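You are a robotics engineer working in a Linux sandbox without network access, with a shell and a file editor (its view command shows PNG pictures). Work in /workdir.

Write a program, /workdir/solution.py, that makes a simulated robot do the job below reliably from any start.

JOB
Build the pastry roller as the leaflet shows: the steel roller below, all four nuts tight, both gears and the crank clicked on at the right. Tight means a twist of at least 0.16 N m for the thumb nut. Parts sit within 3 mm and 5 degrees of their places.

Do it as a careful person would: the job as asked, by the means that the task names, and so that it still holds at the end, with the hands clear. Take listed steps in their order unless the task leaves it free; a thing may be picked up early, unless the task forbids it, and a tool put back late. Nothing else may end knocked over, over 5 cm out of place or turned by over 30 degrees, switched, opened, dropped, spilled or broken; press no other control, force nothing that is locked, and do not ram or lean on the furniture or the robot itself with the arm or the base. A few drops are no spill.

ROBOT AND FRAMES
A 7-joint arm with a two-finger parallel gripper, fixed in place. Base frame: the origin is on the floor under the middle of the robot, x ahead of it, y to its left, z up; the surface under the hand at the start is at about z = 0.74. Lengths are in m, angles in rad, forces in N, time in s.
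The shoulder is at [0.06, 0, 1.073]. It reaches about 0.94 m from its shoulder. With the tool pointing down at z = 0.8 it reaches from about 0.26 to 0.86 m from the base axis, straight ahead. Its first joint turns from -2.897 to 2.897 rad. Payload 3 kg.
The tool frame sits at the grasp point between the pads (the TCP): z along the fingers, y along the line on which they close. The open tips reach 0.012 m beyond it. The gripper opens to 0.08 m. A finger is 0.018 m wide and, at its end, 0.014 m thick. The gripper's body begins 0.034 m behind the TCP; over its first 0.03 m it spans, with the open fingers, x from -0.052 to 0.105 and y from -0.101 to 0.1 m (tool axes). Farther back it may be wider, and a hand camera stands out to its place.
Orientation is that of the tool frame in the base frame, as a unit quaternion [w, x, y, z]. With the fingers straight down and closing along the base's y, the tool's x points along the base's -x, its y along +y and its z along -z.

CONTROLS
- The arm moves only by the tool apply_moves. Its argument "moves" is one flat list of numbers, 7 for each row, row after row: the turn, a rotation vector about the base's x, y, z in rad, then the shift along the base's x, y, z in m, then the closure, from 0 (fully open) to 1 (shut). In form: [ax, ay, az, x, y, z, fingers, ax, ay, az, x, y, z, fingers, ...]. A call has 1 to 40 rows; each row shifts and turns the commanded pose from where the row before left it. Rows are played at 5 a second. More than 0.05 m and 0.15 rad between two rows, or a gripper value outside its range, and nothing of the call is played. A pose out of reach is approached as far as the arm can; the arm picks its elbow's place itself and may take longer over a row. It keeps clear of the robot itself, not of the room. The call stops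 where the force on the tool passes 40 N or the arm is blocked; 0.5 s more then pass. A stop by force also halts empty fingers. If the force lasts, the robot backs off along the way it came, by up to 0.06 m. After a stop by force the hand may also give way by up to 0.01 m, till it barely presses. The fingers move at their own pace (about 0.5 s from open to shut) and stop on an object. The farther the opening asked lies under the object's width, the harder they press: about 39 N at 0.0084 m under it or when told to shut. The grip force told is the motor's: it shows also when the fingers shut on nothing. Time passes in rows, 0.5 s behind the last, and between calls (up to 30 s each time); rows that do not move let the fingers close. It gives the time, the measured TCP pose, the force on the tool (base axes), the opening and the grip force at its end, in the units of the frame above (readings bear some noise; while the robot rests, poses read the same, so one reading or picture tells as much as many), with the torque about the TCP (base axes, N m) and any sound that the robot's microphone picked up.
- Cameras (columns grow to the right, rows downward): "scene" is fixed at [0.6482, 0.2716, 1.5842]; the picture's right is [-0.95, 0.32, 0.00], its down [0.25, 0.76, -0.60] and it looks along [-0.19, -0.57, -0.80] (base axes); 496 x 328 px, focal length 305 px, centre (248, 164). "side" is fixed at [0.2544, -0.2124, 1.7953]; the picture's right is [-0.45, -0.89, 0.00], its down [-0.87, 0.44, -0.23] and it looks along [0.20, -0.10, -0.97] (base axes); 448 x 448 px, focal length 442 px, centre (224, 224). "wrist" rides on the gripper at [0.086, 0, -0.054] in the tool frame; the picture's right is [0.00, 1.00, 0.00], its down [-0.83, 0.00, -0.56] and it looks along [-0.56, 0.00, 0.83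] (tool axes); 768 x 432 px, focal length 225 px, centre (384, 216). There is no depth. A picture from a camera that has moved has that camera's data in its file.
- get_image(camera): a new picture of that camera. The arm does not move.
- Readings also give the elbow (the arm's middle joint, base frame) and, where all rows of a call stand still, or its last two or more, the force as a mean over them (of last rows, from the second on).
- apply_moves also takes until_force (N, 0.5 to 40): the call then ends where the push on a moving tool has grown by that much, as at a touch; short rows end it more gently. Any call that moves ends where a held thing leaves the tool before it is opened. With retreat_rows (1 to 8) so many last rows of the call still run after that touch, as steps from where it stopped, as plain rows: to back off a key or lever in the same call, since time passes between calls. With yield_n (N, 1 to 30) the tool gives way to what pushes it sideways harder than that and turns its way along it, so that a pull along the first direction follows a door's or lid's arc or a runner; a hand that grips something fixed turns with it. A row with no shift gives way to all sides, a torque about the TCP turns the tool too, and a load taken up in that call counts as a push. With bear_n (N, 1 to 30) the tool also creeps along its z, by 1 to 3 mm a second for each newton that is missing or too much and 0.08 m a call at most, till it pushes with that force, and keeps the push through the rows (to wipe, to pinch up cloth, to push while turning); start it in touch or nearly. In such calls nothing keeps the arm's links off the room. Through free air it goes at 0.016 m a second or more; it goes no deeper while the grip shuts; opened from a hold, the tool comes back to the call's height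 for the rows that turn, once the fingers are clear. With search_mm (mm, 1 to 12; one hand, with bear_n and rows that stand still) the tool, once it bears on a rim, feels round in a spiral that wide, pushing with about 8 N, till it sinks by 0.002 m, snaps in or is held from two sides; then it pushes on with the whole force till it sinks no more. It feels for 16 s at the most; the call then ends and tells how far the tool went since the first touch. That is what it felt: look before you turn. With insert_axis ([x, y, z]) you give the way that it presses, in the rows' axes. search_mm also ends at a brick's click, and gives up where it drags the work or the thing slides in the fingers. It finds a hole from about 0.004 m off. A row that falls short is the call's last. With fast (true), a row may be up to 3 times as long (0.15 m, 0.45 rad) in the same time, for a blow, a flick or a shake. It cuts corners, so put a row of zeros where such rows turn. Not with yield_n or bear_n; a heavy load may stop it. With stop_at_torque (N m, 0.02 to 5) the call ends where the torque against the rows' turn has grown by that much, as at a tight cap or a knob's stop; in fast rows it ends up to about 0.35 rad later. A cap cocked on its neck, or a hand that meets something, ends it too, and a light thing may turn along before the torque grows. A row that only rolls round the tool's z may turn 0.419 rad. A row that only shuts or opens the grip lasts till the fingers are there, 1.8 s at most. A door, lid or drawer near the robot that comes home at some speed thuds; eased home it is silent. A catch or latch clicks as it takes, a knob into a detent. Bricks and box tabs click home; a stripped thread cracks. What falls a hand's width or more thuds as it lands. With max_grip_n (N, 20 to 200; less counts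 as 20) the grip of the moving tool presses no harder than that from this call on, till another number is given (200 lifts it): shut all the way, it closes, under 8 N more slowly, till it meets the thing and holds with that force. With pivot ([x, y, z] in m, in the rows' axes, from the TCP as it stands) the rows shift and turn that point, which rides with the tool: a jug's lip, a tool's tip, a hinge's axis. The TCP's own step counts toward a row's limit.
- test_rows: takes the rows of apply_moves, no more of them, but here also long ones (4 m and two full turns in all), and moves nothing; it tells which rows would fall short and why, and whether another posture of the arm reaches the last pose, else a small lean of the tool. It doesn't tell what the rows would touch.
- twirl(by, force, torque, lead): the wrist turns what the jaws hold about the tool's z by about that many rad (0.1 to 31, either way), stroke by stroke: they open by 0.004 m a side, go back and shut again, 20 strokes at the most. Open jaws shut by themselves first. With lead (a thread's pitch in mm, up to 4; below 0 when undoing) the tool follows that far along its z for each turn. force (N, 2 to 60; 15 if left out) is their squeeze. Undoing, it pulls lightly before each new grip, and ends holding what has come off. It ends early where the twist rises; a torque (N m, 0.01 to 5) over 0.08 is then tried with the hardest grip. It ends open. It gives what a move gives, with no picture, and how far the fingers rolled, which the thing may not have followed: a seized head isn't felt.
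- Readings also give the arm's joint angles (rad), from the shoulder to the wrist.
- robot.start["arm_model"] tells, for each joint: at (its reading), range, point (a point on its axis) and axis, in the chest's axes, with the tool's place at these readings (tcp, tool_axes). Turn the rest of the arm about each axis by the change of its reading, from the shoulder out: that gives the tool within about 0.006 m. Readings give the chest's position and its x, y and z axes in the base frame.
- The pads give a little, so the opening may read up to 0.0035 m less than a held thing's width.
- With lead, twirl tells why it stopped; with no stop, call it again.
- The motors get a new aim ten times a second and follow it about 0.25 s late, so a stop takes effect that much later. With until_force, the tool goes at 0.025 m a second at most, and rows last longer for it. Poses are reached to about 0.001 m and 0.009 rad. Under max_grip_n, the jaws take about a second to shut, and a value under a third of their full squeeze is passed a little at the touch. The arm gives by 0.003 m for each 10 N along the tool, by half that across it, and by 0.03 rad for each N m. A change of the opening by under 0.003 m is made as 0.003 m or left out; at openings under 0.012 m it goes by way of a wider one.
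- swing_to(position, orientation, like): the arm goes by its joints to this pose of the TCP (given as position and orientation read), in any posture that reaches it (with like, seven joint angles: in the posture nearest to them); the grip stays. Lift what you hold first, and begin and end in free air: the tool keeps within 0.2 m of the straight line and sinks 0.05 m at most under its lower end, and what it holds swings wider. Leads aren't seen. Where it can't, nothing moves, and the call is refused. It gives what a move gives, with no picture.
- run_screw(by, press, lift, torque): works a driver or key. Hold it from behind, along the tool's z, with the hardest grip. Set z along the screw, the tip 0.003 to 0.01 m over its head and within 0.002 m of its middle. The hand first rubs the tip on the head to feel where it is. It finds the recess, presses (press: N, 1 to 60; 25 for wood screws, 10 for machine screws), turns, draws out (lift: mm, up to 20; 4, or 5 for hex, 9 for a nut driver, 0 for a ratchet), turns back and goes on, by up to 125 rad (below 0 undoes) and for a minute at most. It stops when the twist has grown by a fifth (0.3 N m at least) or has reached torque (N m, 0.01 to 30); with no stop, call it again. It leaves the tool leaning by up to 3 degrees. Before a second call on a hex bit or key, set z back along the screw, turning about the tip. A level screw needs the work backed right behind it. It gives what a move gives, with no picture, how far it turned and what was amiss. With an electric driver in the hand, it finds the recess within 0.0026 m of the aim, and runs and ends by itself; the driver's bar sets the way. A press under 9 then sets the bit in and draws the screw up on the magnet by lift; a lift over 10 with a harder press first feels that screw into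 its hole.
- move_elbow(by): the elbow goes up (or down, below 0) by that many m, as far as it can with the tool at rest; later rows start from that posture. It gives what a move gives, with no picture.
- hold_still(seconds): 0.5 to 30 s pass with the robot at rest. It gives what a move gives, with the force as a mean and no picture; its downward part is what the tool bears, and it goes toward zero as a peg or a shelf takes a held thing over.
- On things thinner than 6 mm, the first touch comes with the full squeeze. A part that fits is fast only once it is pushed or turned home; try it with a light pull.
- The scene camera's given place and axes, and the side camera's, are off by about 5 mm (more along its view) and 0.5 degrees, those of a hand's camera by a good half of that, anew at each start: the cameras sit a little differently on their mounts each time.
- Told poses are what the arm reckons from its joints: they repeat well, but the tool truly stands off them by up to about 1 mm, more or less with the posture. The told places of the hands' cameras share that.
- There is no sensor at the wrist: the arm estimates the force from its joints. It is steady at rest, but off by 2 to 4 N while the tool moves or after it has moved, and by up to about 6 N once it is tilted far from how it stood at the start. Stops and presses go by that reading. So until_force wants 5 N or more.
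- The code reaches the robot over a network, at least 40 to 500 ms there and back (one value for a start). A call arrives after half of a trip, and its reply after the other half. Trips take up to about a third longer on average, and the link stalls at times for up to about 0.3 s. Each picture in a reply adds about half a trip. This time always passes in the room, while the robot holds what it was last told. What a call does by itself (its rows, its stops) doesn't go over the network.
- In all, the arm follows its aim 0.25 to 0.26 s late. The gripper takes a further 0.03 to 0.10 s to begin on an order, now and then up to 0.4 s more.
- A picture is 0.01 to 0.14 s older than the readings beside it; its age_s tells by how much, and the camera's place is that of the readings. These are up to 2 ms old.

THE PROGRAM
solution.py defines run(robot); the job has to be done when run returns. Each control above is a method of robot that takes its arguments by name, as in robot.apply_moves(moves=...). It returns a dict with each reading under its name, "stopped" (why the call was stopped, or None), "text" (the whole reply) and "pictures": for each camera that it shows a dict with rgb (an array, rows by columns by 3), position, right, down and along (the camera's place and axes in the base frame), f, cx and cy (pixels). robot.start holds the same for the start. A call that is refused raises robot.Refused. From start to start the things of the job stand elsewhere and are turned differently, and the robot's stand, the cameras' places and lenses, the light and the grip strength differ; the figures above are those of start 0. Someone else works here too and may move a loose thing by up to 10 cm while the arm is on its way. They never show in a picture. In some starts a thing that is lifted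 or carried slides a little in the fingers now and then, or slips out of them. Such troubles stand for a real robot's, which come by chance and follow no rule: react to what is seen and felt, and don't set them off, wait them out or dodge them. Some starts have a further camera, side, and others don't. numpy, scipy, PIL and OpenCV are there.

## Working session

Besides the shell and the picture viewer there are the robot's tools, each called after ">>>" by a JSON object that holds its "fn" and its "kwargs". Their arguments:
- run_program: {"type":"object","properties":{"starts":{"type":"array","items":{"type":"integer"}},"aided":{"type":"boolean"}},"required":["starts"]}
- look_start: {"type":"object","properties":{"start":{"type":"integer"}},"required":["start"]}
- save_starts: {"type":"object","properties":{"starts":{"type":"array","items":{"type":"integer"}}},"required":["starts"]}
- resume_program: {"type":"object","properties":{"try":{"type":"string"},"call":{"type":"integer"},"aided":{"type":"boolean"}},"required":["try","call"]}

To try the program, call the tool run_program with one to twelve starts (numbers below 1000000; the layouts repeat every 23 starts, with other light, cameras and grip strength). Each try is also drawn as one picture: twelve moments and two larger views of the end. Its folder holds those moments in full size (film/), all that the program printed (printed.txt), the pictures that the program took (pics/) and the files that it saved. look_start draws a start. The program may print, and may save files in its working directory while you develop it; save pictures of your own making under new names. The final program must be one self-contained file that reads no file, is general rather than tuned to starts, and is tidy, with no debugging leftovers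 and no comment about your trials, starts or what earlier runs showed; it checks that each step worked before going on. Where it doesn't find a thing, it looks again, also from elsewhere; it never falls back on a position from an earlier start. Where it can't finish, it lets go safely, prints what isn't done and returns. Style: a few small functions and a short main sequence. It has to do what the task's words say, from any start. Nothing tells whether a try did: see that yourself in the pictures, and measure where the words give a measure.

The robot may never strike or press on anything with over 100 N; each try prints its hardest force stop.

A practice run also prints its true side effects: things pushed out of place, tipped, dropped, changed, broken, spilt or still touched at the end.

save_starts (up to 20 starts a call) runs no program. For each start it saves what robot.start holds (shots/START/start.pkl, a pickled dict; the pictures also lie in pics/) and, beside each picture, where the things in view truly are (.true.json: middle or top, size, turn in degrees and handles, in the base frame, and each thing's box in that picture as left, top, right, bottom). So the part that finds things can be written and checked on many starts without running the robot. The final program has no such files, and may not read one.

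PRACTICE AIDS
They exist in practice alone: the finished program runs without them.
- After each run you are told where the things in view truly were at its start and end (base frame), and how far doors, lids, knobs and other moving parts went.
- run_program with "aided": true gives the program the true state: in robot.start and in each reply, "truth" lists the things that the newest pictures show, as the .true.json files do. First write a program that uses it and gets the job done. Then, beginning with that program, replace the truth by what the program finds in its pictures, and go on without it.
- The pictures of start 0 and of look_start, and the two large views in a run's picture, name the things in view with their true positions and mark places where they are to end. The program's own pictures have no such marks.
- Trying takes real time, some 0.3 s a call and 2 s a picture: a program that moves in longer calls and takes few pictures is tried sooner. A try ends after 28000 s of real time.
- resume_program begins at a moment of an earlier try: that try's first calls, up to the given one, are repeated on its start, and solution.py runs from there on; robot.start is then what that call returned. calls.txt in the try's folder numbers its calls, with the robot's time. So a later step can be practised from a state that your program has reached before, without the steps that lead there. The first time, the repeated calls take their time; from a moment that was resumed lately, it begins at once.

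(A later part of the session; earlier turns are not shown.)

```bash
cd /workdir && cat src/a_geometry.py src/b_parts.py
```

```text
"""Builds the pastry roller: finds each part by its edges, plans a grip, fits it, checks it."""
import collections
import contextlib
import functools
import itertools

import cv2
import numpy as np
from scipy.spatial.distance import cdist
from scipy.spatial.transform import Rotation

MM = 0.001
X, Y, Z = np.eye(3)


# ---------------------------------------------------------------- poses

def pose(rotation=np.eye(3), position=(0, 0, 0)):
    result = np.eye(4)
    result[:3, :3], result[:3, 3] = rotation, position
    return result


def shift(vector):
    return pose(position=vector)


def at(x=0, y=0, z=0):
    """A shift given in mm."""
    return shift(np.array([x, y, z]) * MM)


def turn(axis, degrees):
    return pose(Rotation.from_rotvec(np.radians(degrees) * np.asarray(axis, float)).as_matrix())


def inverse(frame):
    return pose(frame[:3, :3].T, -frame[:3, :3].T @ frame[:3, 3])


def carry(frame, points):
    return points @ frame[:3, :3].T + frame[:3, 3]


def unit(vectors):
    return vectors / np.maximum(np.linalg.norm(vectors, axis=-1, keepdims=True), 1e-12)


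def bearing(vector):
    return np.degrees(np.arctan2(vector[1], vector[0]))


def twist(start, end):
    """The turn and the shift, in the outer axes, that lead from one pose to another."""
    rotation = Rotation.from_matrix(end[:3, :3] @ start[:3, :3].T).as_rotvec()
    return np.r_[rotation, end[:3, 3] - start[:3, 3]]


def twisted(frame, step):
    return pose(Rotation.from_rotvec(step[:3]).as_matrix() @ frame[:3, :3], frame[:3, 3] + step[3:])


def apart(first, second):
    """Distance in metres and angle in degrees between two poses."""
    step = twist(first, second)
    return np.linalg.norm(step[3:]), np.degrees(np.linalg.norm(step[:3]))


# ---------------------------------------------------------------- shapes (sizes in mm)

def box(x, y, z):
    """A solid from three spans; a single number is a width about zero."""
    spans = np.array([(-s / 2, s / 2) if np.isscalar(s) else s for s in (x, y, z)]) * MM
    return spans.min(1), spans.max(1), -1


def rod(axis, span, diameter, at=(0, 0, 0)):
    spans = [span if i == axis else (at[i] - diameter / 2, at[i] + diameter / 2) for i in range(3)]
    return (*box(*spans)[:2], axis)


def line(start, end, spacing=4 * MM):
    count = int(np.clip(round(np.linalg.norm(end - start) / spacing), 2, 24))
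    points = start + np.outer((np.arange(count) + 0.5) / count, end - start)
    return np.c_[points, np.tile(unit(end - start), (count, 1))]


def ring(axis, centre, radius):
    count = 16 if radius < 7 * MM else 24 if radius < 15 * MM else 40
    angle = (np.arange(count)[:, None] + 0.5) * 2 * np.pi / count
    u, v = np.eye(3)[(axis + 1) % 3], np.eye(3)[(axis + 2) % 3]
    return np.c_[centre + radius * (np.cos(angle) * u + np.sin(angle) * v), np.cos(angle) * v - np.sin(angle) * u]


def hole(axis, centre, diameter):
    return ring(axis, np.array(centre) * MM, diameter / 2 * MM)


def solid_edges(low, high, axis):
    if axis >= 0:
        radius = (high - low)[axis - 1] / 2
        ends = [np.where(np.arange(3) == axis, end, (low + high) / 2) for end in (low, high)]
        return [ring(axis, end, radius) for end in ends]
    corners = [np.where(bits, high, low) for bits in itertools.product((0, 1), repeat=3)]
    return [line(corners[i], corners[i + d]) for d in (1, 2, 4) for i in range(8) if not i & d]


def solid_skin(low, high, axis):
    spacing = max(5 * MM, np.max(high - low) / 40)
    ticks = [np.linspace(a, b, int((b - a) / spacing) + 2 + (axis not in (-1, i))) for i, (a, b) in enumerate(zip(low, high))]
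    points = np.stack(np.meshgrid(*ticks), -1).reshape(-1, 3)
    points = points[((points == low) | (points == high)).any(1)]
    if axis >= 0:
        out = (points - (low + high) / 2) * (np.arange(3) != axis)
        points += unit(out) * np.abs(out).max(1, keepdims=True) - out
    return points


class Shape:
    """Boxes and rods along the axes of a part's own frame, with the edges that they show."""

    def __init__(self, solids, marks=(), plain=()):
        self.low, self.high, self.axis = (np.array(column) for column in zip(*solids, *plain))
        self.edges = np.vstack([edge for solid in solids for edge in solid_edges(*solid)] + list(marks))
        self.rods = [solid for solid in solids if solid[2] >= 0]
        self.solids, self.heart = [*solids, *plain], (self.low[0] + self.high[0]) / 2
        self.corners = np.vstack([np.where(bits, self.high, self.low) for bits in itertools.product((0, 1), repeat=3)])

    def skin(self):
        return np.vstack([solid_skin(*solid) for solid in self.solids])

    def spots(self):
        """Scattered points on the first solid."""
        points = solid_skin(*self.solids[0])
        return points[np.arange(150) * 7919 % len(points)]

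    def lying(self, rotation):
        """The pose in which the shape, turned so, touches the floor of its frame."""
        return shift(-carry(rotation, self.skin)[:, 2].min() * Z) @ rotation

    def gap(self, points, frame, reach=0.03):
        """The distance of the nearest point from the shape in a pose, up to a reach; below zero if it lies within."""
        local = frame[:3, :3].T @ points.T - (frame[:3, 3] @ frame[:3, :3])[:, None]
        near = (local > self.low.min(0)[:, None] - reach) & (local < self.high.max(0)[:, None] + reach)
        local, half = local.compress(near[0] & near[1] & near[2], axis=1), (self.high - self.low) / 2
        middle = local[:, None] - (self.low + half).T[..., None]
        beyond = np.abs(middle) - half.T[..., None]
        for i in np.flatnonzero(self.axis >= 0):
            axis = self.axis[i]
            beyond[axis - 1, i] = np.sqrt(middle[axis - 1, i] ** 2 + middle[axis - 2, i] ** 2) - half[i, axis - 1]
            beyond[axis - 2, i] = -1
        outside = np.maximum(beyond, 0)
        return min(np.sqrt(np.einsum('ijk,ijk->jk', outside, outside).min(initial=reach ** 2)), reach) or beyond.max(0).min()

    def hides(self, points, eye, grow=-0.2 * MM):
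        """Which of the points lie in or behind the shape, as seen from the eye."""
        ray = eye - points
        ray = np.where(np.abs(ray) < 1e-9, 1e-9, ray)[:, None]
        first = (self.low - grow - points[:, None]) / ray
        second = (self.high + grow - points[:, None]) / ray
        near = np.maximum(np.minimum(first, second).max(2), 0)
        far = np.minimum(np.maximum(first, second).min(2), 1)
        for i in np.flatnonzero(self.axis >= 0):
            across = np.arange(3) != self.axis[i]
            start, way = (points - (self.low[i] + self.high[i]) / 2)[:, across], ray[:, 0, across]
            radius = (self.high[i] - self.low[i])[across][0] / 2 + grow
            square = (way ** 2).sum(1)
            middle = -(start * way).sum(1) / square
            half = np.sqrt(np.maximum(middle ** 2 - ((start ** 2).sum(1) - radius ** 2) / square, 0))
            near[:, i], far[:, i] = np.maximum(near[:, i], middle - half), np.minimum(far[:, i], middle + half)
        return (far > near).any(1)

    def contours(self, eye):
        """Points and directions of all edges, with the outlines that the rods show to the eye."""
        edges = [self.edges]
        for low, high, axis in self.rods:
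            along, radius = np.eye(3)[axis], (high - low)[axis - 1] / 2
            centre, half = (low + high) / 2, along * (high - low) / 2
            sight = (eye - centre) * (1 - along)
            cosine = min(radius / max(np.linalg.norm(sight), 1e-9), 1)
            for sign in (1, -1):
                out = cosine * unit(sight) + sign * np.sqrt(1 - cosine ** 2) * np.cross(along, unit(sight))
                edges.append(line(centre + radius * out - half, centre + radius * out + half))
        return np.vstack(edges)

    def outline(self, eye):
        edges = self.contours(eye)
        return edges[~self.hides(edges[:, :3], eye)]


# ---------------------------------------------------------------- the parts (sizes in mm)

POSTS = [(x, y) for x in (-85, 85) for y in (-30, 30)]
POST_TOP = 173 * MM
UPRIGHT, HALF_TURN, UPSIDE_DOWN = np.eye(4), turn(Z, 180), turn(X, 180)
ALL_ROUND = range(-180, 180, 15)
Hold = collections.namedtuple('Hold', 'frame width cost')


def holds(centre, width, closing, approach, tilts=ALL_ROUND, cost=0.0):
    """Tool poses in a part's frame about one closing line, with the hand either way round."""
    ways = [(side * closing, turn(closing, tilt)[:3, :3] @ approach) for tilt in tilts for side in (1, -1)]
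    return [Hold(at(*centre) @ pose(np.array([np.cross(y, z), y, z]).T), width * MM, cost) for y, z in ways]


def pushes(face, tilts):
    """Tool poses in which the fingers, astride the shaft, touch a hub's outer face with the corners of their tips."""
    return [hold for tilt in tilts
            for hold in holds(carry(turn(Y, tilt), np.array([9, 0, 11.6])) + face * X, 5, Y, -Z, [tilt])]


def spins(axis):
    return [turn(axis, angle) for angle in ALL_ROUND if angle]


class Kind:
    """A sort of part, with its shape, its paint and its holds.

    Rests are its poses as it comes with the kit; lies are those on the bare table.
    Twins are the turns that leave it looking the same; fits are further turns in which it goes on its seat.
    A crisp part shows nearly all of its edges. From close by, a part may show only some of them truly.
    The hand may meet a light part askew, in the holds that cost as much as given or more.
    """

    def __init__(self, name, shape, paint, rests, lies=(), twins=(), fits=(), holds=(), pushes=(),
                 askew=np.inf, crisp=False, close=None):
        self.name, self.shape, self.close, self.paint = name, shape, close or shape, paint
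        self.holds, self.pushes, self.askew, self.crisp = holds, pushes, askew, crisp
        self.twins, self.fits = np.array([UPRIGHT, *twins]), np.array([UPRIGHT, *fits])
        self.rests, self.lies = rests, [shape.lying(rotation) for rotation in lies]
        self.postures = rests + [lie for lie in self.lies if not any(np.allclose(lie, rest, atol=MM) for rest in rests)]

    def alike(self, first, second):
        """Whether the part looks the same when turned as in either pose."""
        return np.abs((first @ self.twins - second)[:, :3, :3]).max((1, 2)).min() < 0.01

    def leans(self):
        """Poses in which the part may lean on something, spread evenly between its lies."""
        frames = list(self.lies)
        for pitch, roll in itertools.product(range(-90, 91, 10), range(0, 360, 10)):
            rotation = turn(X, pitch) @ turn(Y, roll)
            if ((rotation @ self.twins)[:, 2, :3] @ np.array(frames)[:, 2, :3].T).max() < 0.945:
                frames.append(self.shape.lying(rotation))
        return frames[len(self.lies):]

    def spares(self):
        """Holds across any solid that fits between the fingers, for when the part lies awkwardly."""
        found = []
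        for low, high, axis in self.shape.solids[:2 if len(self.twins) < 9 else 1]:
            size, middle = (high - low) / MM, (high + low) / 2 / MM
            sides = (0, -1, 1, -0.5, 0.5)[:1 + 2 * (size.max() > 42) + 2 * (size.max() > 100)]
            ends = [side * max(size.max() / 2 - 12, 0) * np.eye(3)[size.argmax()] for side in sides]
            rolls = (0, 45) if axis >= 0 and len(self.twins) < 9 else (0,)
            for closing, end, roll in itertools.product(np.flatnonzero(size < 56), ends, rolls):
                place = at(*(middle + end)) @ turn(np.eye(3)[axis], roll)
                found += [hold._replace(frame=place @ hold.frame @ at(z=-back)) for back in (3, 9)
                          for hold in holds((0, 0, 0), size[closing], np.eye(3)[closing], np.eye(3)[closing - 1],
                                            cost=6 + back / 6 + np.abs(end).max() / 30)]
        return found


def block(name, height, paint, grooves):
    top = height / 2
    marks = [hole(2, (0, y, z), 9.2) for y in (-30, 30) for z in (-top, top)]
    for side in grooves:
        marks += [line(np.array([-8, y, side * top]) * MM, np.array([8, y, side * top]) * MM, 1.6 * MM)
                  for y in (-6.3, 6.3)]
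        arcs = np.vstack([hole(0, (x, 0, side * top), 12.6) for x in (-8, 8)])
        marks.append(arcs[np.abs(arcs[:, 2]) < top * MM])
    shape = Shape([box(16, 84, height)], marks)
    for side in grooves:
        points, along_y = shape.edges[:, :3] / MM, np.abs(shape.edges[:, 4]) > 0.999
        shape.edges = shape.edges[~(along_y & (np.abs(points[:, 1]) < 6.3) & (side * points[:, 2] > top - 0.1))]
    grips = [hold for y in (0, 15, 33) for z in (top - 5, 5 - top) for hold in holds((0, y, z), 16, X, -Z, cost=y / 30)]
    grips = [hold._replace(cost=hold.cost * (1.5 + 0.5 * np.sign(hold.frame[1, 0]))) for hold in grips]
    grips += [hold for y in (15, 33) for x in (-8, 8) for hold in holds((x, y, 0), height, Z, -X, cost=1.5)]
    flips = [UPSIDE_DOWN, turn(Y, 180)] if len(grooves) == 2 else []
    lies = [UPRIGHT, turn(Y, 90), turn(X, 90)] + [UPSIDE_DOWN] * (not flips)
    return Kind(name, shape, paint, [at(z=top)], lies, twins=[HALF_TURN] + flips, holds=grips,
                pushes=holds((0, 0, top + 11.6), -10, X, -Z, [0]), askew=0, crisp=True)


def roller(name, reach, paint):
    shape = Shape([rod(0, 120, 40), rod(0, (60, 76), 18), rod(0, (-76, -60), 18), rod(0, (76, 94), 12),
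                   rod(0, (-96, -76), 12), rod(0, (94, reach), 10)])
    grips = [hold for x in (0, -15, 15) for hold in holds((x, 0, 0), 40, Y, -Z, range(-30, 31, 15), abs(x) / 15)]
    return Kind(name, shape, paint, [at(z=28)], [UPRIGHT], twins=spins(X), holds=grips)


def gear(name, paint):
    shape = Shape([rod(0, 12, 42.5), rod(0, (6, 14), 22)], [hole(0, (x, 0, 0), 10.4) for x in (-6, 14)])
    close = Shape(shape.solids[1:], [hole(0, (x, 0, 0), 10.4) for x in (-6, 14)] * 3, shape.solids[:1])
    grips = holds((9.5, 0, 3), 41, Y, -Z, range(20, 76, 5)) + holds((12, 0, 5), 41, Y, -Z, range(35, 61, 5), 0.2)
    grips += holds((5, 0, 5), 41, Y, -Z, (10, 15, 20), 0.3) + holds((0, 0, 5), 41, Y, -Z, (-15, 0), 1)
    grips += holds((-3, 0, 6), 41, Y, -Z, range(-60, -29, 5), 1)
    return Kind(name, shape, paint, [at(z=28)], [UPRIGHT, turn(Y, -90), turn(Y, 90)], twins=spins(X), holds=grips,
                pushes=pushes(14, range(10, 61, 5)), close=close)


def feed_table():
    shape = Shape([box(116, 54, (32, 36)), box(40, 8, (-52, 32)), box((-58, -54.5), 54, (36, 52)),
                   box((54.5, 58), 54, (36, 52))])
    grips = holds((0, 0, 39), 54, Y, -Z, range(-45, 46, 15))
    grips += [hold for y in (-18, 0, 18) for z in (50, 53)
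              for hold in holds((56.2, y, z), 3.5, X, -Z, range(-90, 91, 15), z / 30)]
    grips += [hold for z in (-30, 0) for hold in holds((0, 0, z), 40, X, Z, range(-120, 121, 15), 2)]
    grips += [hold for y in (-18, 0, 18) for hold in holds((55, y, 42), 20, Z, -X, range(-90, 91, 15), 6)]
    tipped = turn(X, 74.7)
    return Kind('feed table', shape, 'mirror', [at(z=52), at(z=62), shape.lying(tipped)], [tipped, UPSIDE_DOWN],
                [HALF_TURN], holds=grips, pushes=holds((0, 0, 47.6), -10, Y, -Z, [0]), askew=6)


def cross_bar():
    shape = Shape([box(196, 20, 8)], [hole(2, (x, 0, z), 9.3) for x in (-85, 85) for z in (-4, 4)])
    grips = [hold for x in (0, -20, 20) for z in (5, 10)
             for hold in holds((x, 0, z), 20, Y, -Z, range(-45, 46, 15), abs(x) / 20 + z / 10)]
    return Kind('cross bar', shape, 'red', [at(z=16)], [UPRIGHT], twins=[HALF_TURN, UPSIDE_DOWN, turn(Y, 180)],
                holds=grips, pushes=holds((0, 0, 15.6), -10, Y, -Z, [0]), crisp=True)


def thumb_nut():
    shape = Shape([rod(2, (-3.5, 8.5), 27.6), rod(2, (-8.5, -3.5), 18)], [hole(2, (0, 0, z), 8.6) for z in (-8.5, 8.5)])
    grips = holds((0, 0, 5.5), 28, Y, -Z, (0,)) + holds((0, 0, 9), 28, Y, -Z, (10, 20, 30), 3)
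    grips += holds((4, 0, 9), 28, Y, -Z, range(30, 61, 5), 3) + holds((4, 0, -8), 28, Y, Z, range(-55, -29, 5), 3)
    grips += holds((15.5, 0, 0), 17, Z, -X, (0,), 8)
    return Kind('thumb nut', shape, 'black', [at(z=8.5)], [UPRIGHT, turn(Y, 90), UPSIDE_DOWN], twins=spins(Z),
                holds=grips, crisp=True)


def crank():
    shape = Shape([rod(0, (21, 64), 22, (0, 0, -60)), rod(0, (0, 23), 22), box((15, 20), 13, (-66, -11))],
                  [hole(0, (0, 0, 0), 10)])
    sides = [turn(X, 90), turn(X, -90)]
    grips = [hold._replace(frame=at(z=-60) @ turn(X, spin) @ hold.frame) for spin in range(0, 360, 45)
             for up in (4, 7) for hold in holds((39, 0, up), 22, Y, -Z, range(-45, 46, 15), up / 6)]
    grips += [hold for side in (1, -1) for x, z, width in ((11.5, 0, 23), (17.5, -30, 5))
              for hold in holds((x, 7 * side, z), width, X, -side * Y, range(-45, 46, 15), 3)]
    return Kind('crank', shape, 'wood', [shape.lying(side) for side in sides], sides, fits=spins(X), holds=grips,
                pushes=pushes(23, range(10, 61, 5)))


BASE = Kind('base', Shape(
    [box(216, (-72, 66), (0, 14)), box(52.6, (-63.3, -42.7), (14, 52.5))]
    + [box((x - 9.3, x + 9.3), 87, (14, 62)) for x in (-85, 85)]
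    + [rod(2, (62, 172.5), 8, (x, y, 0)) for x, y in POSTS],
    solid_edges(*box(41, (-57.5, -48.5), (45, 52.5))) + [hole(2, (x, y, 173.4), 6.2) for x, y in POSTS]),
    'teal', [UPRIGHT])
LEAFLET = Kind('leaflet', Shape([box(420, (0, 2), (0, 300))]), 'cream', [at(z=4) @ turn(X, -30)])
HOLDER = Kind('holder', Shape([box(80, 70, (0, 9)), box(53, 21, (9, 34.5))], solid_edges(*box(41, 9, (25, 34.5)))),
              'wood', [UPRIGHT], [UPRIGHT], twins=[HALF_TURN])
BOTTOM, DOUBLE = block('bottom bearing', 22, 'yellow', [1]), block('double bearing', 41.6, 'white', [1, -1])
COVER = block('bearing cover', 24, 'black', [-1])
STEEL, WOODEN = roller('steel roller', 137, 'steel'), roller('wooden roller', 113, 'brown')
YELLOW, BLUE = gear('yellow gear', 'yellow'), gear('blue gear', 'blue')
FEED, BAR, NUT, CRANK = feed_table(), cross_bar(), thumb_nut(), crank()

# The low wooden stands on which some parts come.
RACK, CRADLE, TRESTLE = (Kind('stand', Shape([box(x, y, (0, 6))]), 'wood', [UPRIGHT])
                         for x, y in ((144, 76), (54, 64), (130, 56)))
STANDS = {STEEL: RACK, WOODEN: RACK, YELLOW: CRADLE, BLUE: CRADLE, BAR: TRESTLE}

# A seat: the part's place on the base, the way in, how far before its place the part meets its guide,
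# how far before its place it may be let go to slide the rest, how far short it may stop, and the push in N.
Seat = collections.namedtuple('Seat', 'kind frame way entry slide leeway push', defaults=(0, 2.5 * MM, 12))
PITCH, CLICKING = 1.25, (BLUE, YELLOW, CRANK)


def on_posts(kind, x, y, z):
    top, bottom = z * MM + kind.shape.high[:, 2].max(), z * MM + kind.shape.low[:, 2].min()
    return Seat(kind, at(x, y, z), -Z, POST_TOP - bottom, max(POST_TOP - top - 4 * MM, 0))


SEATS = [*(on_posts(BOTTOM, x, 0, 73) for x in (-85, 85)),
         Seat(STEEL, at(z=84), -Z, 10 * MM, 0),
         Seat(FEED, at(0, -53, 66), -Z, 38.5 * MM, 22 * MM),
         *(on_posts(DOUBLE, x, 0, 104.7) for x in (-85, 85)),
         Seat(WOODEN, at(z=125.3), -Z, 10 * MM, 0),
         *(on_posts(COVER, x, 0, 137.3) for x in (-85, 85)),
         *(on_posts(BAR, 0, y, 153.5) for y in (30, -30)),
         *(on_posts(NUT, x, y, 166)._replace(leeway=11.5 * MM, push=10) for x, y in POSTS),
         Seat(YELLOW, at(100, 0, 84), -X, 43 * MM, 27 * MM),
         Seat(BLUE, at(100, 0, 125.3), -X, 19 * MM),
         Seat(CRANK, at(114, 0, 84), -X, 23 * MM)]
KIT = collections.Counter([seat.kind for seat in SEATS] + [HOLDER])


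def with_part(assembly, seat):
    """The base as it looks with one more part in its place."""
    offset, part = seat.frame[:3, 3], seat.kind.shape
    shape = Shape(assembly.shape.solids + [(low + offset, high + offset, axis) for low, high, axis in part.solids])
    shape.edges = np.vstack([assembly.shape.edges, part.edges + np.r_[offset, 0, 0, 0]])
    return Kind(assembly.name, shape, assembly.paint, assembly.rests)
```

```bash
cd /workdir && cat src/d_arm.py src/e_room.py
```

```text
# ---------------------------------------------------------------- the arm

OPEN = 0.08
STRIDES = (0.9, 0.9, 0.9, 0.9, 0.5, 0.6, 1.4)


class Trouble(Exception):
    """A step did not go as planned."""


class Hopeless(Trouble):
    """A step cannot be done by trying it again."""


class Blocked(Trouble):
    """The arm cannot make a move, though nothing is in its way."""


class Kinematics:
    """Where the joints put the tool and the links, and which joint angles reach a pose."""

    def __init__(self, start):
        model = start['arm_model']
        chest = pose(np.array(start['chest axes']).T, start['chest position'])
        self.zero, self.limits = np.array(model['at']), np.array(model['range'])
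        self.points = carry(chest, np.array(model['point']))
        self.axes = unit(np.array(model['axis']) @ chest[:3, :3].T)
        self.tool = chest @ pose(Rotation.from_matrix(np.array(model['tool_axes']).T).as_matrix(), model['tcp'])
        self.shoulder = self.points[1]

    def forward(self, joints):
        """The tool's pose, and a point on each joint's axis with the axis."""
        spins = Rotation.from_rotvec(self.axes * (joints - self.zero)[:, None]).as_matrix()
        moved, points, axes = np.eye(4), [], []
        for spin, point, axis in zip(spins, self.points, self.axes):
            points.append(carry(moved, point))
            axes.append(moved[:3, :3] @ axis)
            moved = moved @ pose(spin, point - spin @ point)
        return moved @ self.tool, np.array(points), np.array(axes)

    def solve(self, goal, joints, elbow=None):
        """Joint angles near the given ones that reach the goal clear of their limits, or None."""
        low, high = self.limits[:, 0] + 0.12, self.limits[:, 1] - 0.12
        low[3] = 0.62
        for count in range(40):
            tool, points, axes = self.forward(joints)
            error = twist(tool, goal)
            if (count > 2 or elbow is None) and np.abs(error).max() < 5e-4:
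                return joints
            jacobian = np.c_[axes, np.cross(axes, tool[:3, 3] - points)].T
            solver = jacobian.T @ np.linalg.inv(jacobian @ jacobian.T + 1e-4 * np.eye(6))
            ease = (0.5 * (elbow - joints[2]) if count < 8 and elbow is not None else 0) * np.eye(7)[2]
            step = solver @ (error - jacobian @ ease) + ease
            joints = np.clip(joints + step * min(1, 0.6 / np.abs(step).max()), low, high)
        return None

    def within_reach(self, goals):
        """A quick test of poses by the distance of the wrist from the shoulder."""
        offset = goals[..., :3, 3] - 0.207 * goals[..., :3, 2] - self.shoulder
        along = (offset * goals[..., :3, 2]).sum(-1)
        return np.hypot(np.sqrt(np.abs((offset ** 2).sum(-1) - along ** 2)) - 0.088, along) < 0.717

    def posture(self, goal, elbow=0):
        """The joint angles for a pose with the elbow up, and swung aside by an angle, or None."""
        offset = goal[:3, 3] - 0.2 * goal[:3, 2] - self.shoulder
        if not self.within_reach(goal):
            return None
        middle = self.limits[6].mean()
        seed = np.array([np.arctan2(offset[1], offset[0]) - 0.8 * elbow, 0.4, elbow, 1.8, 0, 1.0, middle])
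        roll = min(np.outer(np.linspace(-2.2, 2.2, 7), np.eye(7)[6]), key=lambda step: apart(self.forward(seed + step)[0], goal)[1])
        found = (self.solve(goal, seed + way * roll, elbow) for way in (1, -1)[:1 + int(abs(roll[6]) > 1)])
        return next((joints for joints in found if joints is not None and abs(joints[2] - elbow) < 0.7), None)


class Arm:
    """Moves the tool through poses, and keeps the newest readings."""

    def __init__(self, robot):
        self.robot, self.model, self.opening, self.snaps = robot, Kinematics(robot.start), OPEN, 0
        self.read(robot.start)
        self.aim = self.tool

    def read(self, reply):
        self.reply, self.width = reply, reply['width']
        self.tool = pose(Rotation.from_quat(np.roll(reply['orientation'], -1)).as_matrix(), reply['position'])
        self.joints = np.array(reply['joint angles'])
        self.snaps += any(word in str(reply.get('heard')) for word in ('snap', 'click'))
        return reply['stopped'] or ('the arm touched something' if 'leant on' in reply['text'] else None)

    def call(self, control, **arguments):
        try:
            return self.read(getattr(self.robot, control)(**arguments))
        except self.robot.Refused as refusal:
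            raise Blocked(f'{control} was refused: {refusal}') from refusal

    def act(self, control, **arguments):
        """Runs a control after which the commanded pose is the one reached; tells why it stopped, or None."""
        stopped = self.call(control, **arguments)
        self.aim = self.tool
        return stopped

    def move(self, *goals, pace=0.04, rest=0, **options):
        """Goes straight from goal to goal; tells why it was stopped, or None."""
        rows, closure = [], 1 - self.opening / OPEN
        for goal in goals:
            step = twist(self.aim, goal)
            count = int(max(np.linalg.norm(step[:3]) / 0.14, np.linalg.norm(step[3:]) / pace)) + 1
            rows += [[*(step / count), closure]] * count
            self.aim = goal
        rows += [[0] * 6 + [closure]] * rest
        for first in range(0, len(rows), 40):
            stopped = self.call('apply_moves', moves=np.ravel(rows[first:first + 40]).tolist(), **options)
            if stopped or 'bear_n' in options:
                self.aim = self.tool
                return stopped
        if apart(self.aim, self.tool)[0] > 12 * MM:
            self.aim = self.tool
            return 'fell short'
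        return None

    def swing(self, end):
        """Goes to other joint angles in strides short enough to keep the way straight; tells why it was stopped."""
        for joints in np.linspace(self.joints, end, int(np.abs((end - self.joints) / STRIDES).max()) + 2)[1:]:
            goal = self.model.forward(joints)[0]
            try:
                stopped = self.act('swing_to', position=goal[:3, 3].tolist(), like=joints.tolist(),
                                   orientation=np.roll(Rotation.from_matrix(goal[:3, :3]).as_quat(), 1).tolist())
            except Blocked:
                stopped = self.move(*(self.model.forward(step)[0] for step in np.linspace(self.joints, joints, 12)[1:]))
            if stopped:
                return stopped
        return None

    def steer(self, goal, **options):
        """Goes to a pose near by, allowing for how far the tool stood off its aim."""
        lag = self.aim[:3, 3] - self.tool[:3, 3]
        return self.move(shift(lag * (np.linalg.norm(lag) < 3.5 * MM)) @ goal, **options)

    def jaws(self, *openings):
        """Takes the fingers through the openings, one to a row."""
        openings = np.clip([*openings, openings[-1]], 0, OPEN)
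        self.opening = openings[-1]
        if self.call('apply_moves', moves=np.c_[np.zeros((len(openings), 6)), 1 - openings / OPEN].ravel().tolist()):
            self.aim = self.tool


# ---------------------------------------------------------------- moving about the room

@functools.lru_cache
def hand(width_mm):
    return Shape([box(38, 204, (-82, -34.5)), box(64, 204, (-105, -82)), box((-52.5, -19), 31, (-82, -45)),
                  box((76, 107.5), 30, (-82, -48)), box((19, 78), 14, (-96, -70)), rod(2, (-280, -105), 104),
                  box(60, 180, (-160, -105)), *fingers(width_mm * MM)])


FOREARM = Shape([rod(1, (-56, 130), 104), box(84, (15, 128), (-200, 0)), rod(2, (-400, -160), 120)])
SLANTS = [Z] + [Z + slant * turn(Z, heading)[:3, 0] for slant in (0.3, 0.9) for heading in range(0, 360, 45)]


class Room:
    """The arm among the things that are known, and the thing that it holds."""

    def __init__(self, robot):
        self.robot, self.arm = robot, Arm(robot)
        self.things, self.base, self.table, self.lens = [], None, 0.74, np.eye(4)
        self.held, self.in_hand, self.grip, self.origin = None, np.eye(4), 0.0, None
        self.built, self.ground = [], None
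        self.lost, self.fresh, self.spurned, self.misses = [], [], [], []

    def look(self):
        view = View(self.robot.get_image(camera='wrist')['pictures']['wrist'], self.arm.width, self.lens)
        self.arm.tool = view.tool
        if self.held:
            self.held.frame = view.tool @ self.in_hand
        return view

    def others(self, *spared):
        return [thing for thing in self.things if thing not in spared and thing is not self.held]

    def loose(self, *kinds):
        return [thing for thing in self.others() if thing.kind in (kinds or KIT) and not thing.seat]

    def seated(self, seat):
        return next((thing for thing in self.things if thing.seat is seat), None)

    def lacks(self, kind):
        return sum(entry.kind is kind for entry in self.things + self.built) < KIT[kind]

    def admit(self, thing):
        """Takes note of a thing that has just been found."""
        self.things.append(thing)
        self.fresh.append(thing)

    def forget(self, thing):
        """Gives up the belief in a thing's place, and notes where to look for it first."""
        self.things.remove(thing)
        self.lost.append((thing.kind, thing.heart))

    def merge(self, thing):
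        """Counts a part that is home as a piece of the base from now on."""
        self.things.remove(thing)
        self.built.append(thing.seat)
        self.base.kind = with_part(self.base.kind, thing.seat)

    def move_base(self, frame):
        change = frame @ np.linalg.inv(self.base.frame)
        for thing in self.things:
            if thing.seat or thing is self.base:
                thing.frame = change @ thing.frame

    def on_table(self, point):
        return np.r_[point[:2], self.table]

    def cloud(self, *spared):
        return np.asfortranarray(np.vstack([np.zeros((1, 3))] + [thing.skin for thing in self.others(*spared)]))

    def clearance(self, tool, width, cloud, reach=0.03):
        """How far the hand stays from the points and from the table."""
        shape = hand(round(width / MM))
        return min(shape.gap(cloud, tool, reach), (shape.edges[:, :3] @ tool[2, :3]).min() + tool[2, 3] - self.table + MM)

    def link_clearance(self, joints, cloud):
        """How far the forearm stays from the points and from the table."""
        _, points, axes = self.arm.model.forward(joints)
        frame = pose(np.array([np.cross(axes[5], axes[4]), axes[5], axes[4]]).T, points[5])
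        return min(FOREARM.gap(cloud, frame), carry(frame, FOREARM.edges[:, :3])[:, 2].min() - self.table)

    def posture(self, first, last, cloud):
        """Joint angles for one pose from which the arm gets on to another with its forearm clear, or None."""
        for elbow in (0, 0.5, -0.5):
            joints = self.arm.model.posture(first, elbow)
            onward = None if joints is None else self.arm.model.solve(last, joints)
            if onward is None:
                return None
            if min(self.link_clearance(joints, cloud), self.link_clearance(onward, cloud)) > 8 * MM:
                return joints
        return None

    def path_clearance(self, joints, cloud):
        """How far the hand, the links and the held thing stay from everything."""
        tool = self.arm.model.forward(joints)[0]
        gaps = [self.clearance(tool, max(self.arm.width, self.arm.opening), cloud), self.link_clearance(joints, cloud)]
        if self.held:
            load = Thing(self.held.kind, tool @ self.in_hand)
            return np.array(gaps + [min(load.gap(cloud), load.skin[:, 2].min() - self.table)])
        return np.array(gaps)

    def climb(self, joints, height, cloud):
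        """The joint angles at the top of a clear way up to a height, straight or else by the shoulder, or None."""
        tool, least = self.arm.model.forward(joints)[0], np.minimum(self.path_clearance(joints, cloud) - MM, 2 * MM)
        for slant in [*SLANTS, None]:
            top = joints
            for rise in np.arange(0, height - tool[2, 3], 0.012) + 0.012:
                top = top - 0.02 * np.eye(7)[1] if slant is None else self.arm.model.solve(shift(rise * slant) @ tool, top)
                if top is None or (self.path_clearance(top, cloud) < least).any():
                    break
            else:
                return top
        return None

    def route(self, end, lowest, cloud):
        """The lowest way to a posture that keeps clear: the joint angles at both ends of its level part."""
        for spare in (20 * MM, 8 * MM):
            for height in self.table + np.arange(lowest, 0.47, 0.036):
                tops = [self.climb(joints, height, cloud) for joints in (self.arm.joints, end)]
                if any(top is None for top in tops):
                    break
                path = np.linspace(*tops, int(np.abs(tops[1] - tops[0]).max() / 0.03) + 2)
                if all(self.path_clearance(joints, cloud).min() > spare for joints in path):
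                    return tops
        raise Blocked('there is no free way')

    def slide(self, start, end, goal, cloud):
        """Goes straight to a pose, feeling its way where the room between the two postures is narrow."""
        narrow = min(self.path_clearance(joints, cloud).min() for joints in np.linspace(start, end, 9)) < 7 * MM
        self.expect_free(self.arm.move(goal, pace=0.01, until_force=18) if narrow else self.arm.move(goal))

    def travel(self, goal, onward=None, lowest=0.1):
        """Goes to a pose through free air, in a posture that suits the pose that comes after it."""
        arm, cloud = self.arm, self.cloud()
        end = self.posture(goal, goal if onward is None else onward, cloud)
        if end is None:
            raise Blocked('a pose is out of reach')
        up, over = self.route(end, lowest, cloud)
        self.slide(arm.joints, up, arm.model.forward(up)[0], cloud)
        self.expect_free(arm.swing(over))
        self.slide(over, end, goal, cloud)

    def expect_held(self):
        """Notices when the held thing has left the fingers."""
        if self.held and (self.arm.width < 0.5 * self.grip or 'left the tool' in str(self.arm.reply['stopped'])):
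            thing, self.held = self.held, None
            thing.frame = self.arm.tool @ self.in_hand
            self.forget(thing)
            raise Trouble(f'the {thing.kind.name} slipped out')

    def expect_free(self, stopped):
        self.expect_held()
        if stopped:
            untouched = "robot's body" in stopped or stopped == 'fell short'
            raise (Blocked if untouched else Trouble)(f'the arm was stopped: {stopped}')
```

```bash
cd /workdir && cat src/e_search.py src/h_main.py
```

```text
# ---------------------------------------------------------------- searching

THREE_SIDES = ((-50, 75), (0, 70), (50, 75))


def look_at(room, point, swing=0, pitch=75, distance=0.3):
    """A picture of a point, from as steep and as near as the arm can get safely, or None."""
    offset, cloud = point - room.arm.model.shoulder, room.cloud()
    for flatter, farther in sorted(itertools.product(range(0, 49, 8), (0, 0.04, 0.08, 0.14)),
                                   key=lambda pair: pair[0] + 300 * pair[1]):
        sight = turn(Z, bearing(offset) + swing) @ turn(Y, pitch - flatter)
        tool = shift(point) @ sight @ pose(np.array([Y, Z, X]).T) @ shift(-(distance + farther) * Z) @ inverse(MOUNT)
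        joints = room.posture(tool, tool, cloud) if tool[2, 3] > room.table + 0.15 else None
        if joints is not None and room.path_clearance(joints, cloud).min() > 25 * MM:
            try:
                room.travel(tool, lowest=0.15)
            except Blocked:
                continue
            return room.look()
    return None


def looks(room, point, angles, distance):
    views = [look_at(room, point, swing, pitch, distance) for swing, pitch in angles]
    return [view for view in views if view]


def ring_round(room, middle, radius):
    """Points on the table round a middle that are in reach and not behind the leaflet, in one sweep."""
    count, shoulder = int(radius * 20) + 1, room.on_table(room.arm.model.shoulder)
    outward = unit(middle - shoulder)
    points = [middle + radius * carry(turn(Z, 360 * (i + 0.5) / count), outward) for i in range(count)]
    leaflets = [inverse(thing.frame) for thing in room.things if thing.kind is LEAFLET]
    return [point for point in points if 0.3 < np.linalg.norm(point - shoulder) < 0.98
            and all(carry(leaflet, point)[1] < 0.05 for leaflet in leaflets)]


def vacant(room, thing):
    """Whether a thing can be where it seems: in reach, on the table, in free room, and not at a spurned place."""
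    others = [other for other in room.others(thing) if other.kind not in (*STANDS.values(), HOLDER)]
    spurned = sum(np.linalg.norm(point - thing.heart) < 12 * MM for point in room.spurned)
    return (spurned < 2 and np.linalg.norm((thing.heart - room.arm.model.shoulder)[:2]) < 1.0
            and thing.heart[2] > room.table and thing.skin[:, 2].min() > room.table - 10 * MM
            and all(np.linalg.norm(other.heart - thing.heart) > 12 * MM and other.gap(thing.heart[None]) > 0
                    and other.gap(thing.skin) > -4 * MM for other in others))


def recognise(room, kind, places, views):
    """The part that the pictures show at the places, in any posture, or None."""
    found = []
    for postures, least in ((kind.postures, SURE), (kind.leans, FAIR)):
        found += candidates(kind, postures, places, views, room.others(), askew=True)
        for merit, thing in sorted(found, key=score, reverse=True):
            if merit > least and vacant(room, thing):
                note('spot', kind.name, round(merit, 2), thing.heart.round(2) * 100, thing.frame[2, :3], view=views[-1], things=[thing])
                thing.frame = shift(np.clip(room.table - thing.skin[:, 2].min(), 0, 3 * MM) * Z) @ thing.frame
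                return thing
    return None


def adopt(room, kind, views, point, heights, radius):
    """Takes note of a part that the pictures show near a point, and a closer look confirms; tells whether they do."""
    thing = recognise(room, kind, [(view, room.on_table(point) + up * Z, radius) for view in views for up in heights], views)
    if thing and np.linalg.norm((thing.heart - point)[:2]) > 0.05:
        point, closer = thing.heart, looks(room, thing.heart, THREE_SIDES, 0.24)
        places = [(view, room.on_table(point) + up * Z, 0.04) for view in closer for up in heights]
        thing = recognise(room, kind, places, views + closer) if closer else thing
    if thing:
        room.admit(thing)
    return bool(thing)


def confirm(room, thing, views):
    """Whether the pictures show a known thing in its place, or cannot tell."""
    trial, others = Thing(thing.kind, thing.frame), room.others(thing)
    if len(best_views(views, trial, others, 2)) < 2:
        return True
    shown = rate(trial, views, others) > FAIR - 0.1
    if shown and apart(thing.frame, trial.frame)[0] > 2 * MM:
        thing.frame = trial.frame
    return shown


def examine(room, kind, point, heights, radius):
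    """Looks at a place from three sides for a missing part, and for changes round it; tells whether it was found."""
    views = looks(room, point, THREE_SIDES, 0.22 + radius / 2)
    doubted = [thing for thing in room.loose()
               if np.linalg.norm((thing.heart - point)[:2]) < radius + 0.04 and not confirm(room, thing, views)]
    room.things = [thing for thing in room.things if thing not in doubted]
    found = adopt(room, kind, views, point, heights, radius)
    for thing in doubted:
        note('doubted', thing.kind.name)
        if vacant(room, thing) and confirm(room, thing, views):
            room.things.append(thing)
        elif not adopt(room, thing.kind, views, thing.heart, [0], 0.12):
            room.lost.append((thing.kind, thing.heart))
    return found


def identify(room, kinds, places, thorough):
    """Takes note of the missing things that the pictures show; if thorough, also examines doubtful ones."""
    views, examined = [place[0] for place in places], []
    groups = [[place] for place in places] if thorough else [places]
    found = [entry for kind in kinds if room.lacks(kind) for group in groups
             for entry in candidates(kind, kind.postures if thorough else kind.rests, group, views, room.others(), thorough)]
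    for merit, thing in sorted(found, key=score, reverse=True):
        if merit > DOUBTFUL - 0.05 and room.lacks(thing.kind) and vacant(room, thing):
            tried = [point for kind, point in examined if kind is thing.kind]
            if merit > SURE and not thorough:
                room.things.append(thing)
            elif thorough and len(tried) < 4 and all(np.linalg.norm(thing.heart - point) > 0.04 for point in tried):
                examined.append((thing.kind, thing.heart))
                examine(room, thing.kind, thing.heart, [0], 0.05)


def search(room, kinds, radii, swing=0, places=()):
    """Looks for missing things in widening rings round the base, till it has them all."""
    places = list(places)
    for radius in radii:
        points = ring_round(room, room.on_table(room.base.heart), radius)
        views = [look_at(room, point, swing, distance=0.3 + 0.1 * radius) for point in points]
        places += [(view, point, 0.26) for view, point in zip(views, points) if view]
        identify(room, kinds, places, thorough=False)
        if not any(map(room.lacks, kinds)):
            return
    identify(room, [kind for kind in kinds if kind.holds], places, thorough=True)
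    identify(room, kinds, places, thorough=False)


def find_near(room, kind, point):
    """Looks for a part round the place where it was lost: on the table, on the base, and a little farther off."""
    over_base = int(np.linalg.norm((point - room.base.heart)[:2]) < 0.22)
    tries = [(room.on_table(point) + 0.05 * over_base * Z, [0, 0.012], 0.16)]
    tries += [(room.base.heart + 0.1 * Z, np.arange(0.05, 0.18, 0.018), 0.13)] * over_base
    tries += [(spot, [0], 0.13) for spot in ring_round(room, room.on_table(point), 0.17)]
    for spot, heights, radius in tries:
        if examine(room, kind, spot, heights, radius):
            return


def painted_spots(room, kind, views):
    """The few spots in the free room over the base that show in a kind's paint from most sides."""
    points = np.vstack([room.base.heart + disc(0.13, 6 * MM) + up * Z for up in np.arange(0.01, 0.19, 6 * MM)])
    points = points[sum(view.painted(points, kind.paint) for view in views) > 2]
    votes = sum(view.sees(points, room.others()) * (3 * view.painted(points, kind.paint) - 2) for view in views)
    points, votes = points[votes > 2], votes[votes > 2]
    return spread(points[np.argsort(-((cdist(points, points) < 12 * MM) @ votes))], 0.025)


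def find_lodged(room, kind):
    """Looks closely at the base for a part that has lodged on it, half hidden."""
    tops = [carry(room.base.frame, np.array([x, 0, 0.13])) for x in (-0.05, 0.05)]
    views = [view for top in tops for view in looks(room, top, ((-70, 55), *THREE_SIDES, (70, 55)), 0.2)]
    for spot in painted_spots(room, kind, views) if views else ():
        places = [(view, spot - up * Z, 0.012) for view in views for up in (0.008, 0.016)]
        for merit, thing in candidates(kind, kind.postures + kind.leans, places, views, room.others(), askew=True):
            if merit > DOUBTFUL and vacant(room, thing):
                note('spot', kind.name, round(merit, 2), thing.heart.round(2) * 100, thing.frame[2, :3], view=views[-1], things=[thing])
                return room.admit(thing)


def find(room, kind):
    """Finds a part of a kind: all over the table, then from other sides, then on the base."""
    for swing in (0, 60, -60):
        search(room, [kind], (0.14, 0.33, 0.55), swing)
        if room.loose(kind):
            return
    find_lodged(room, kind)
    if not room.loose(kind):
        raise Hopeless(f'the {kind.name} is not to be seen')


def spot_base(room, fixed):
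    """A first idea of the base, from the fixed cameras or else from a sweep of the hand's."""
    shoulder = room.on_table(room.arm.model.shoulder)
    points = [shoulder + carry(turn(Z, angle), 0.55 * X) for angle in (0, 40, 80, 120, -40, -80, -120)]
    sweep = ((look_at(room, point, pitch=60, distance=0.48), point, 0.4) for point in points)
    for view, middle, radius in itertools.chain([(view, shoulder, 0.9) for view in fixed], sweep):
        found = view and candidates(BASE, BASE.rests, [(view, middle, radius)], [view], [])
        if found and found[0][0] > FAIR:
            yield found[0][1]


def fit_lens(base, views):
    """Fits the base and the mounting of the hand's camera together; gives the merit, the base and the lens."""
    for view in views:
        view.camera = view.told
    merit = fit(base, views, (0.1, 0.1, 10, 10, 10, 0.3), (), (12, 10, 8, 6, 4, 3, 2, 1.5, 1.5), lens_slack=MOUNTING)
    return merit, base, inverse(views[0].told) @ views[0].camera


def calibrate(room, guess):
    """Finds the base, trying it both ways round, and the true lens; gives the pictures, if they agree."""
    room.things, room.lens = [guess], np.eye(4)
    views = looks(room, guess.heart + 0.05 * Z, ((-70, 60), (-30, 80), (0, 56), (30, 80), (70, 60)), 0.29)
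    if len(views) < 3:
        return []
    found = candidates(BASE, BASE.rests, [(view, room.on_table(guess.heart), 0.13) for view in views[1:3]], views, [])
    frames = [base.frame @ way for _, base in [(0, guess), *found[:3]] for way in (UPRIGHT, HALF_TURN)]
    merit, base, lens = max((fit_lens(Thing(BASE, frame), views) for frame in frames), key=score)
    if merit < FAIR:
        return []
    room.things, room.base, room.lens = [base], base, lens
    for view in views:
        view.camera = view.told @ lens
    return views


def find_leaflet(room, fixed):
    """The leaflet stands near the base and is in the way of the hand."""
    middle = room.on_table(room.base.heart)
    for view in fixed:
        fit(room.base, [view], (0,) * 6, lens_slack=(0.5, 0.5, 0.5, 5, 5, 8))
    views = fixed[:1] + looks(room, middle + 0.2 * Z, ((-30, 35), (30, 35)), 0.3)
    found = candidates(LEAFLET, LEAFLET.rests, [(view, middle, 0.45) for view in views], views, [room.base])
    room.things += [thing for merit, thing in found[:1] if merit > DOUBTFUL]


def survey(room):
    """Finds the base, the leaflet and the parts of the kit."""
    pictures = room.robot.start['pictures']
    fixed = [View(pictures[name], None, np.eye(4)) for name in ('scene', 'side') if name in pictures]
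    room.arm.move(shift(max(room.table + 0.36 - room.arm.aim[2, 3], 0) * Z) @ room.arm.aim)
    views = next(filter(None, (calibrate(room, guess) for guess in spot_base(room, fixed))), None)
    if not views:
        raise Trouble('the base is not to be seen')
    find_leaflet(room, fixed)
    middle = room.on_table(room.base.heart)
    search(room, list(KIT), (0.33, 0.55), places=[(view, middle, 0.26) for view in views])
    room.ground = cv2.convexHull(np.float32([point[:2] for point in room.cloud()[1:] if point[2] < room.table + 0.03]))
    for thing in room.loose(*STANDS, FEED):
        level = np.array([unit(thing.frame[:3, 0] * (1, 1, 0)), unit(np.cross(Z, thing.frame[:3, 0])), Z]).T
        stand = STANDS.get(thing.kind, HOLDER)
        raised = thing.skin[:, 2].min() > room.table + 4 * MM
        if raised and (stand is not HOLDER or room.lacks(HOLDER)):
            room.things.append(Thing(stand, pose(level, room.on_table(thing.frame[:3, 3]))))


# ---------------------------------------------------------------- the job

def stand_clear(room):
    """Sets down whatever is held and takes the hand up, away from the work."""
    for _ in range(3):
        with contextlib.suppress(Trouble):
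            if room.held:
                put_back(room)
            top = room.climb(room.arm.joints, room.table + 0.3, room.cloud())
            if top is not None:
                room.arm.move(room.arm.model.forward(top)[0])
            return


def run(robot):
    room = Room(robot)
    try:
        survey(room)
        for seat in SEATS:
            fill(room, seat)
        print('The pastry roller is built.')
    except Trouble as trouble:
        print(f'Stopped because {trouble}. Not fitted:', ', '.join(seat.kind.name for seat in SEATS[len(room.built):]))
    stand_clear(room)
```

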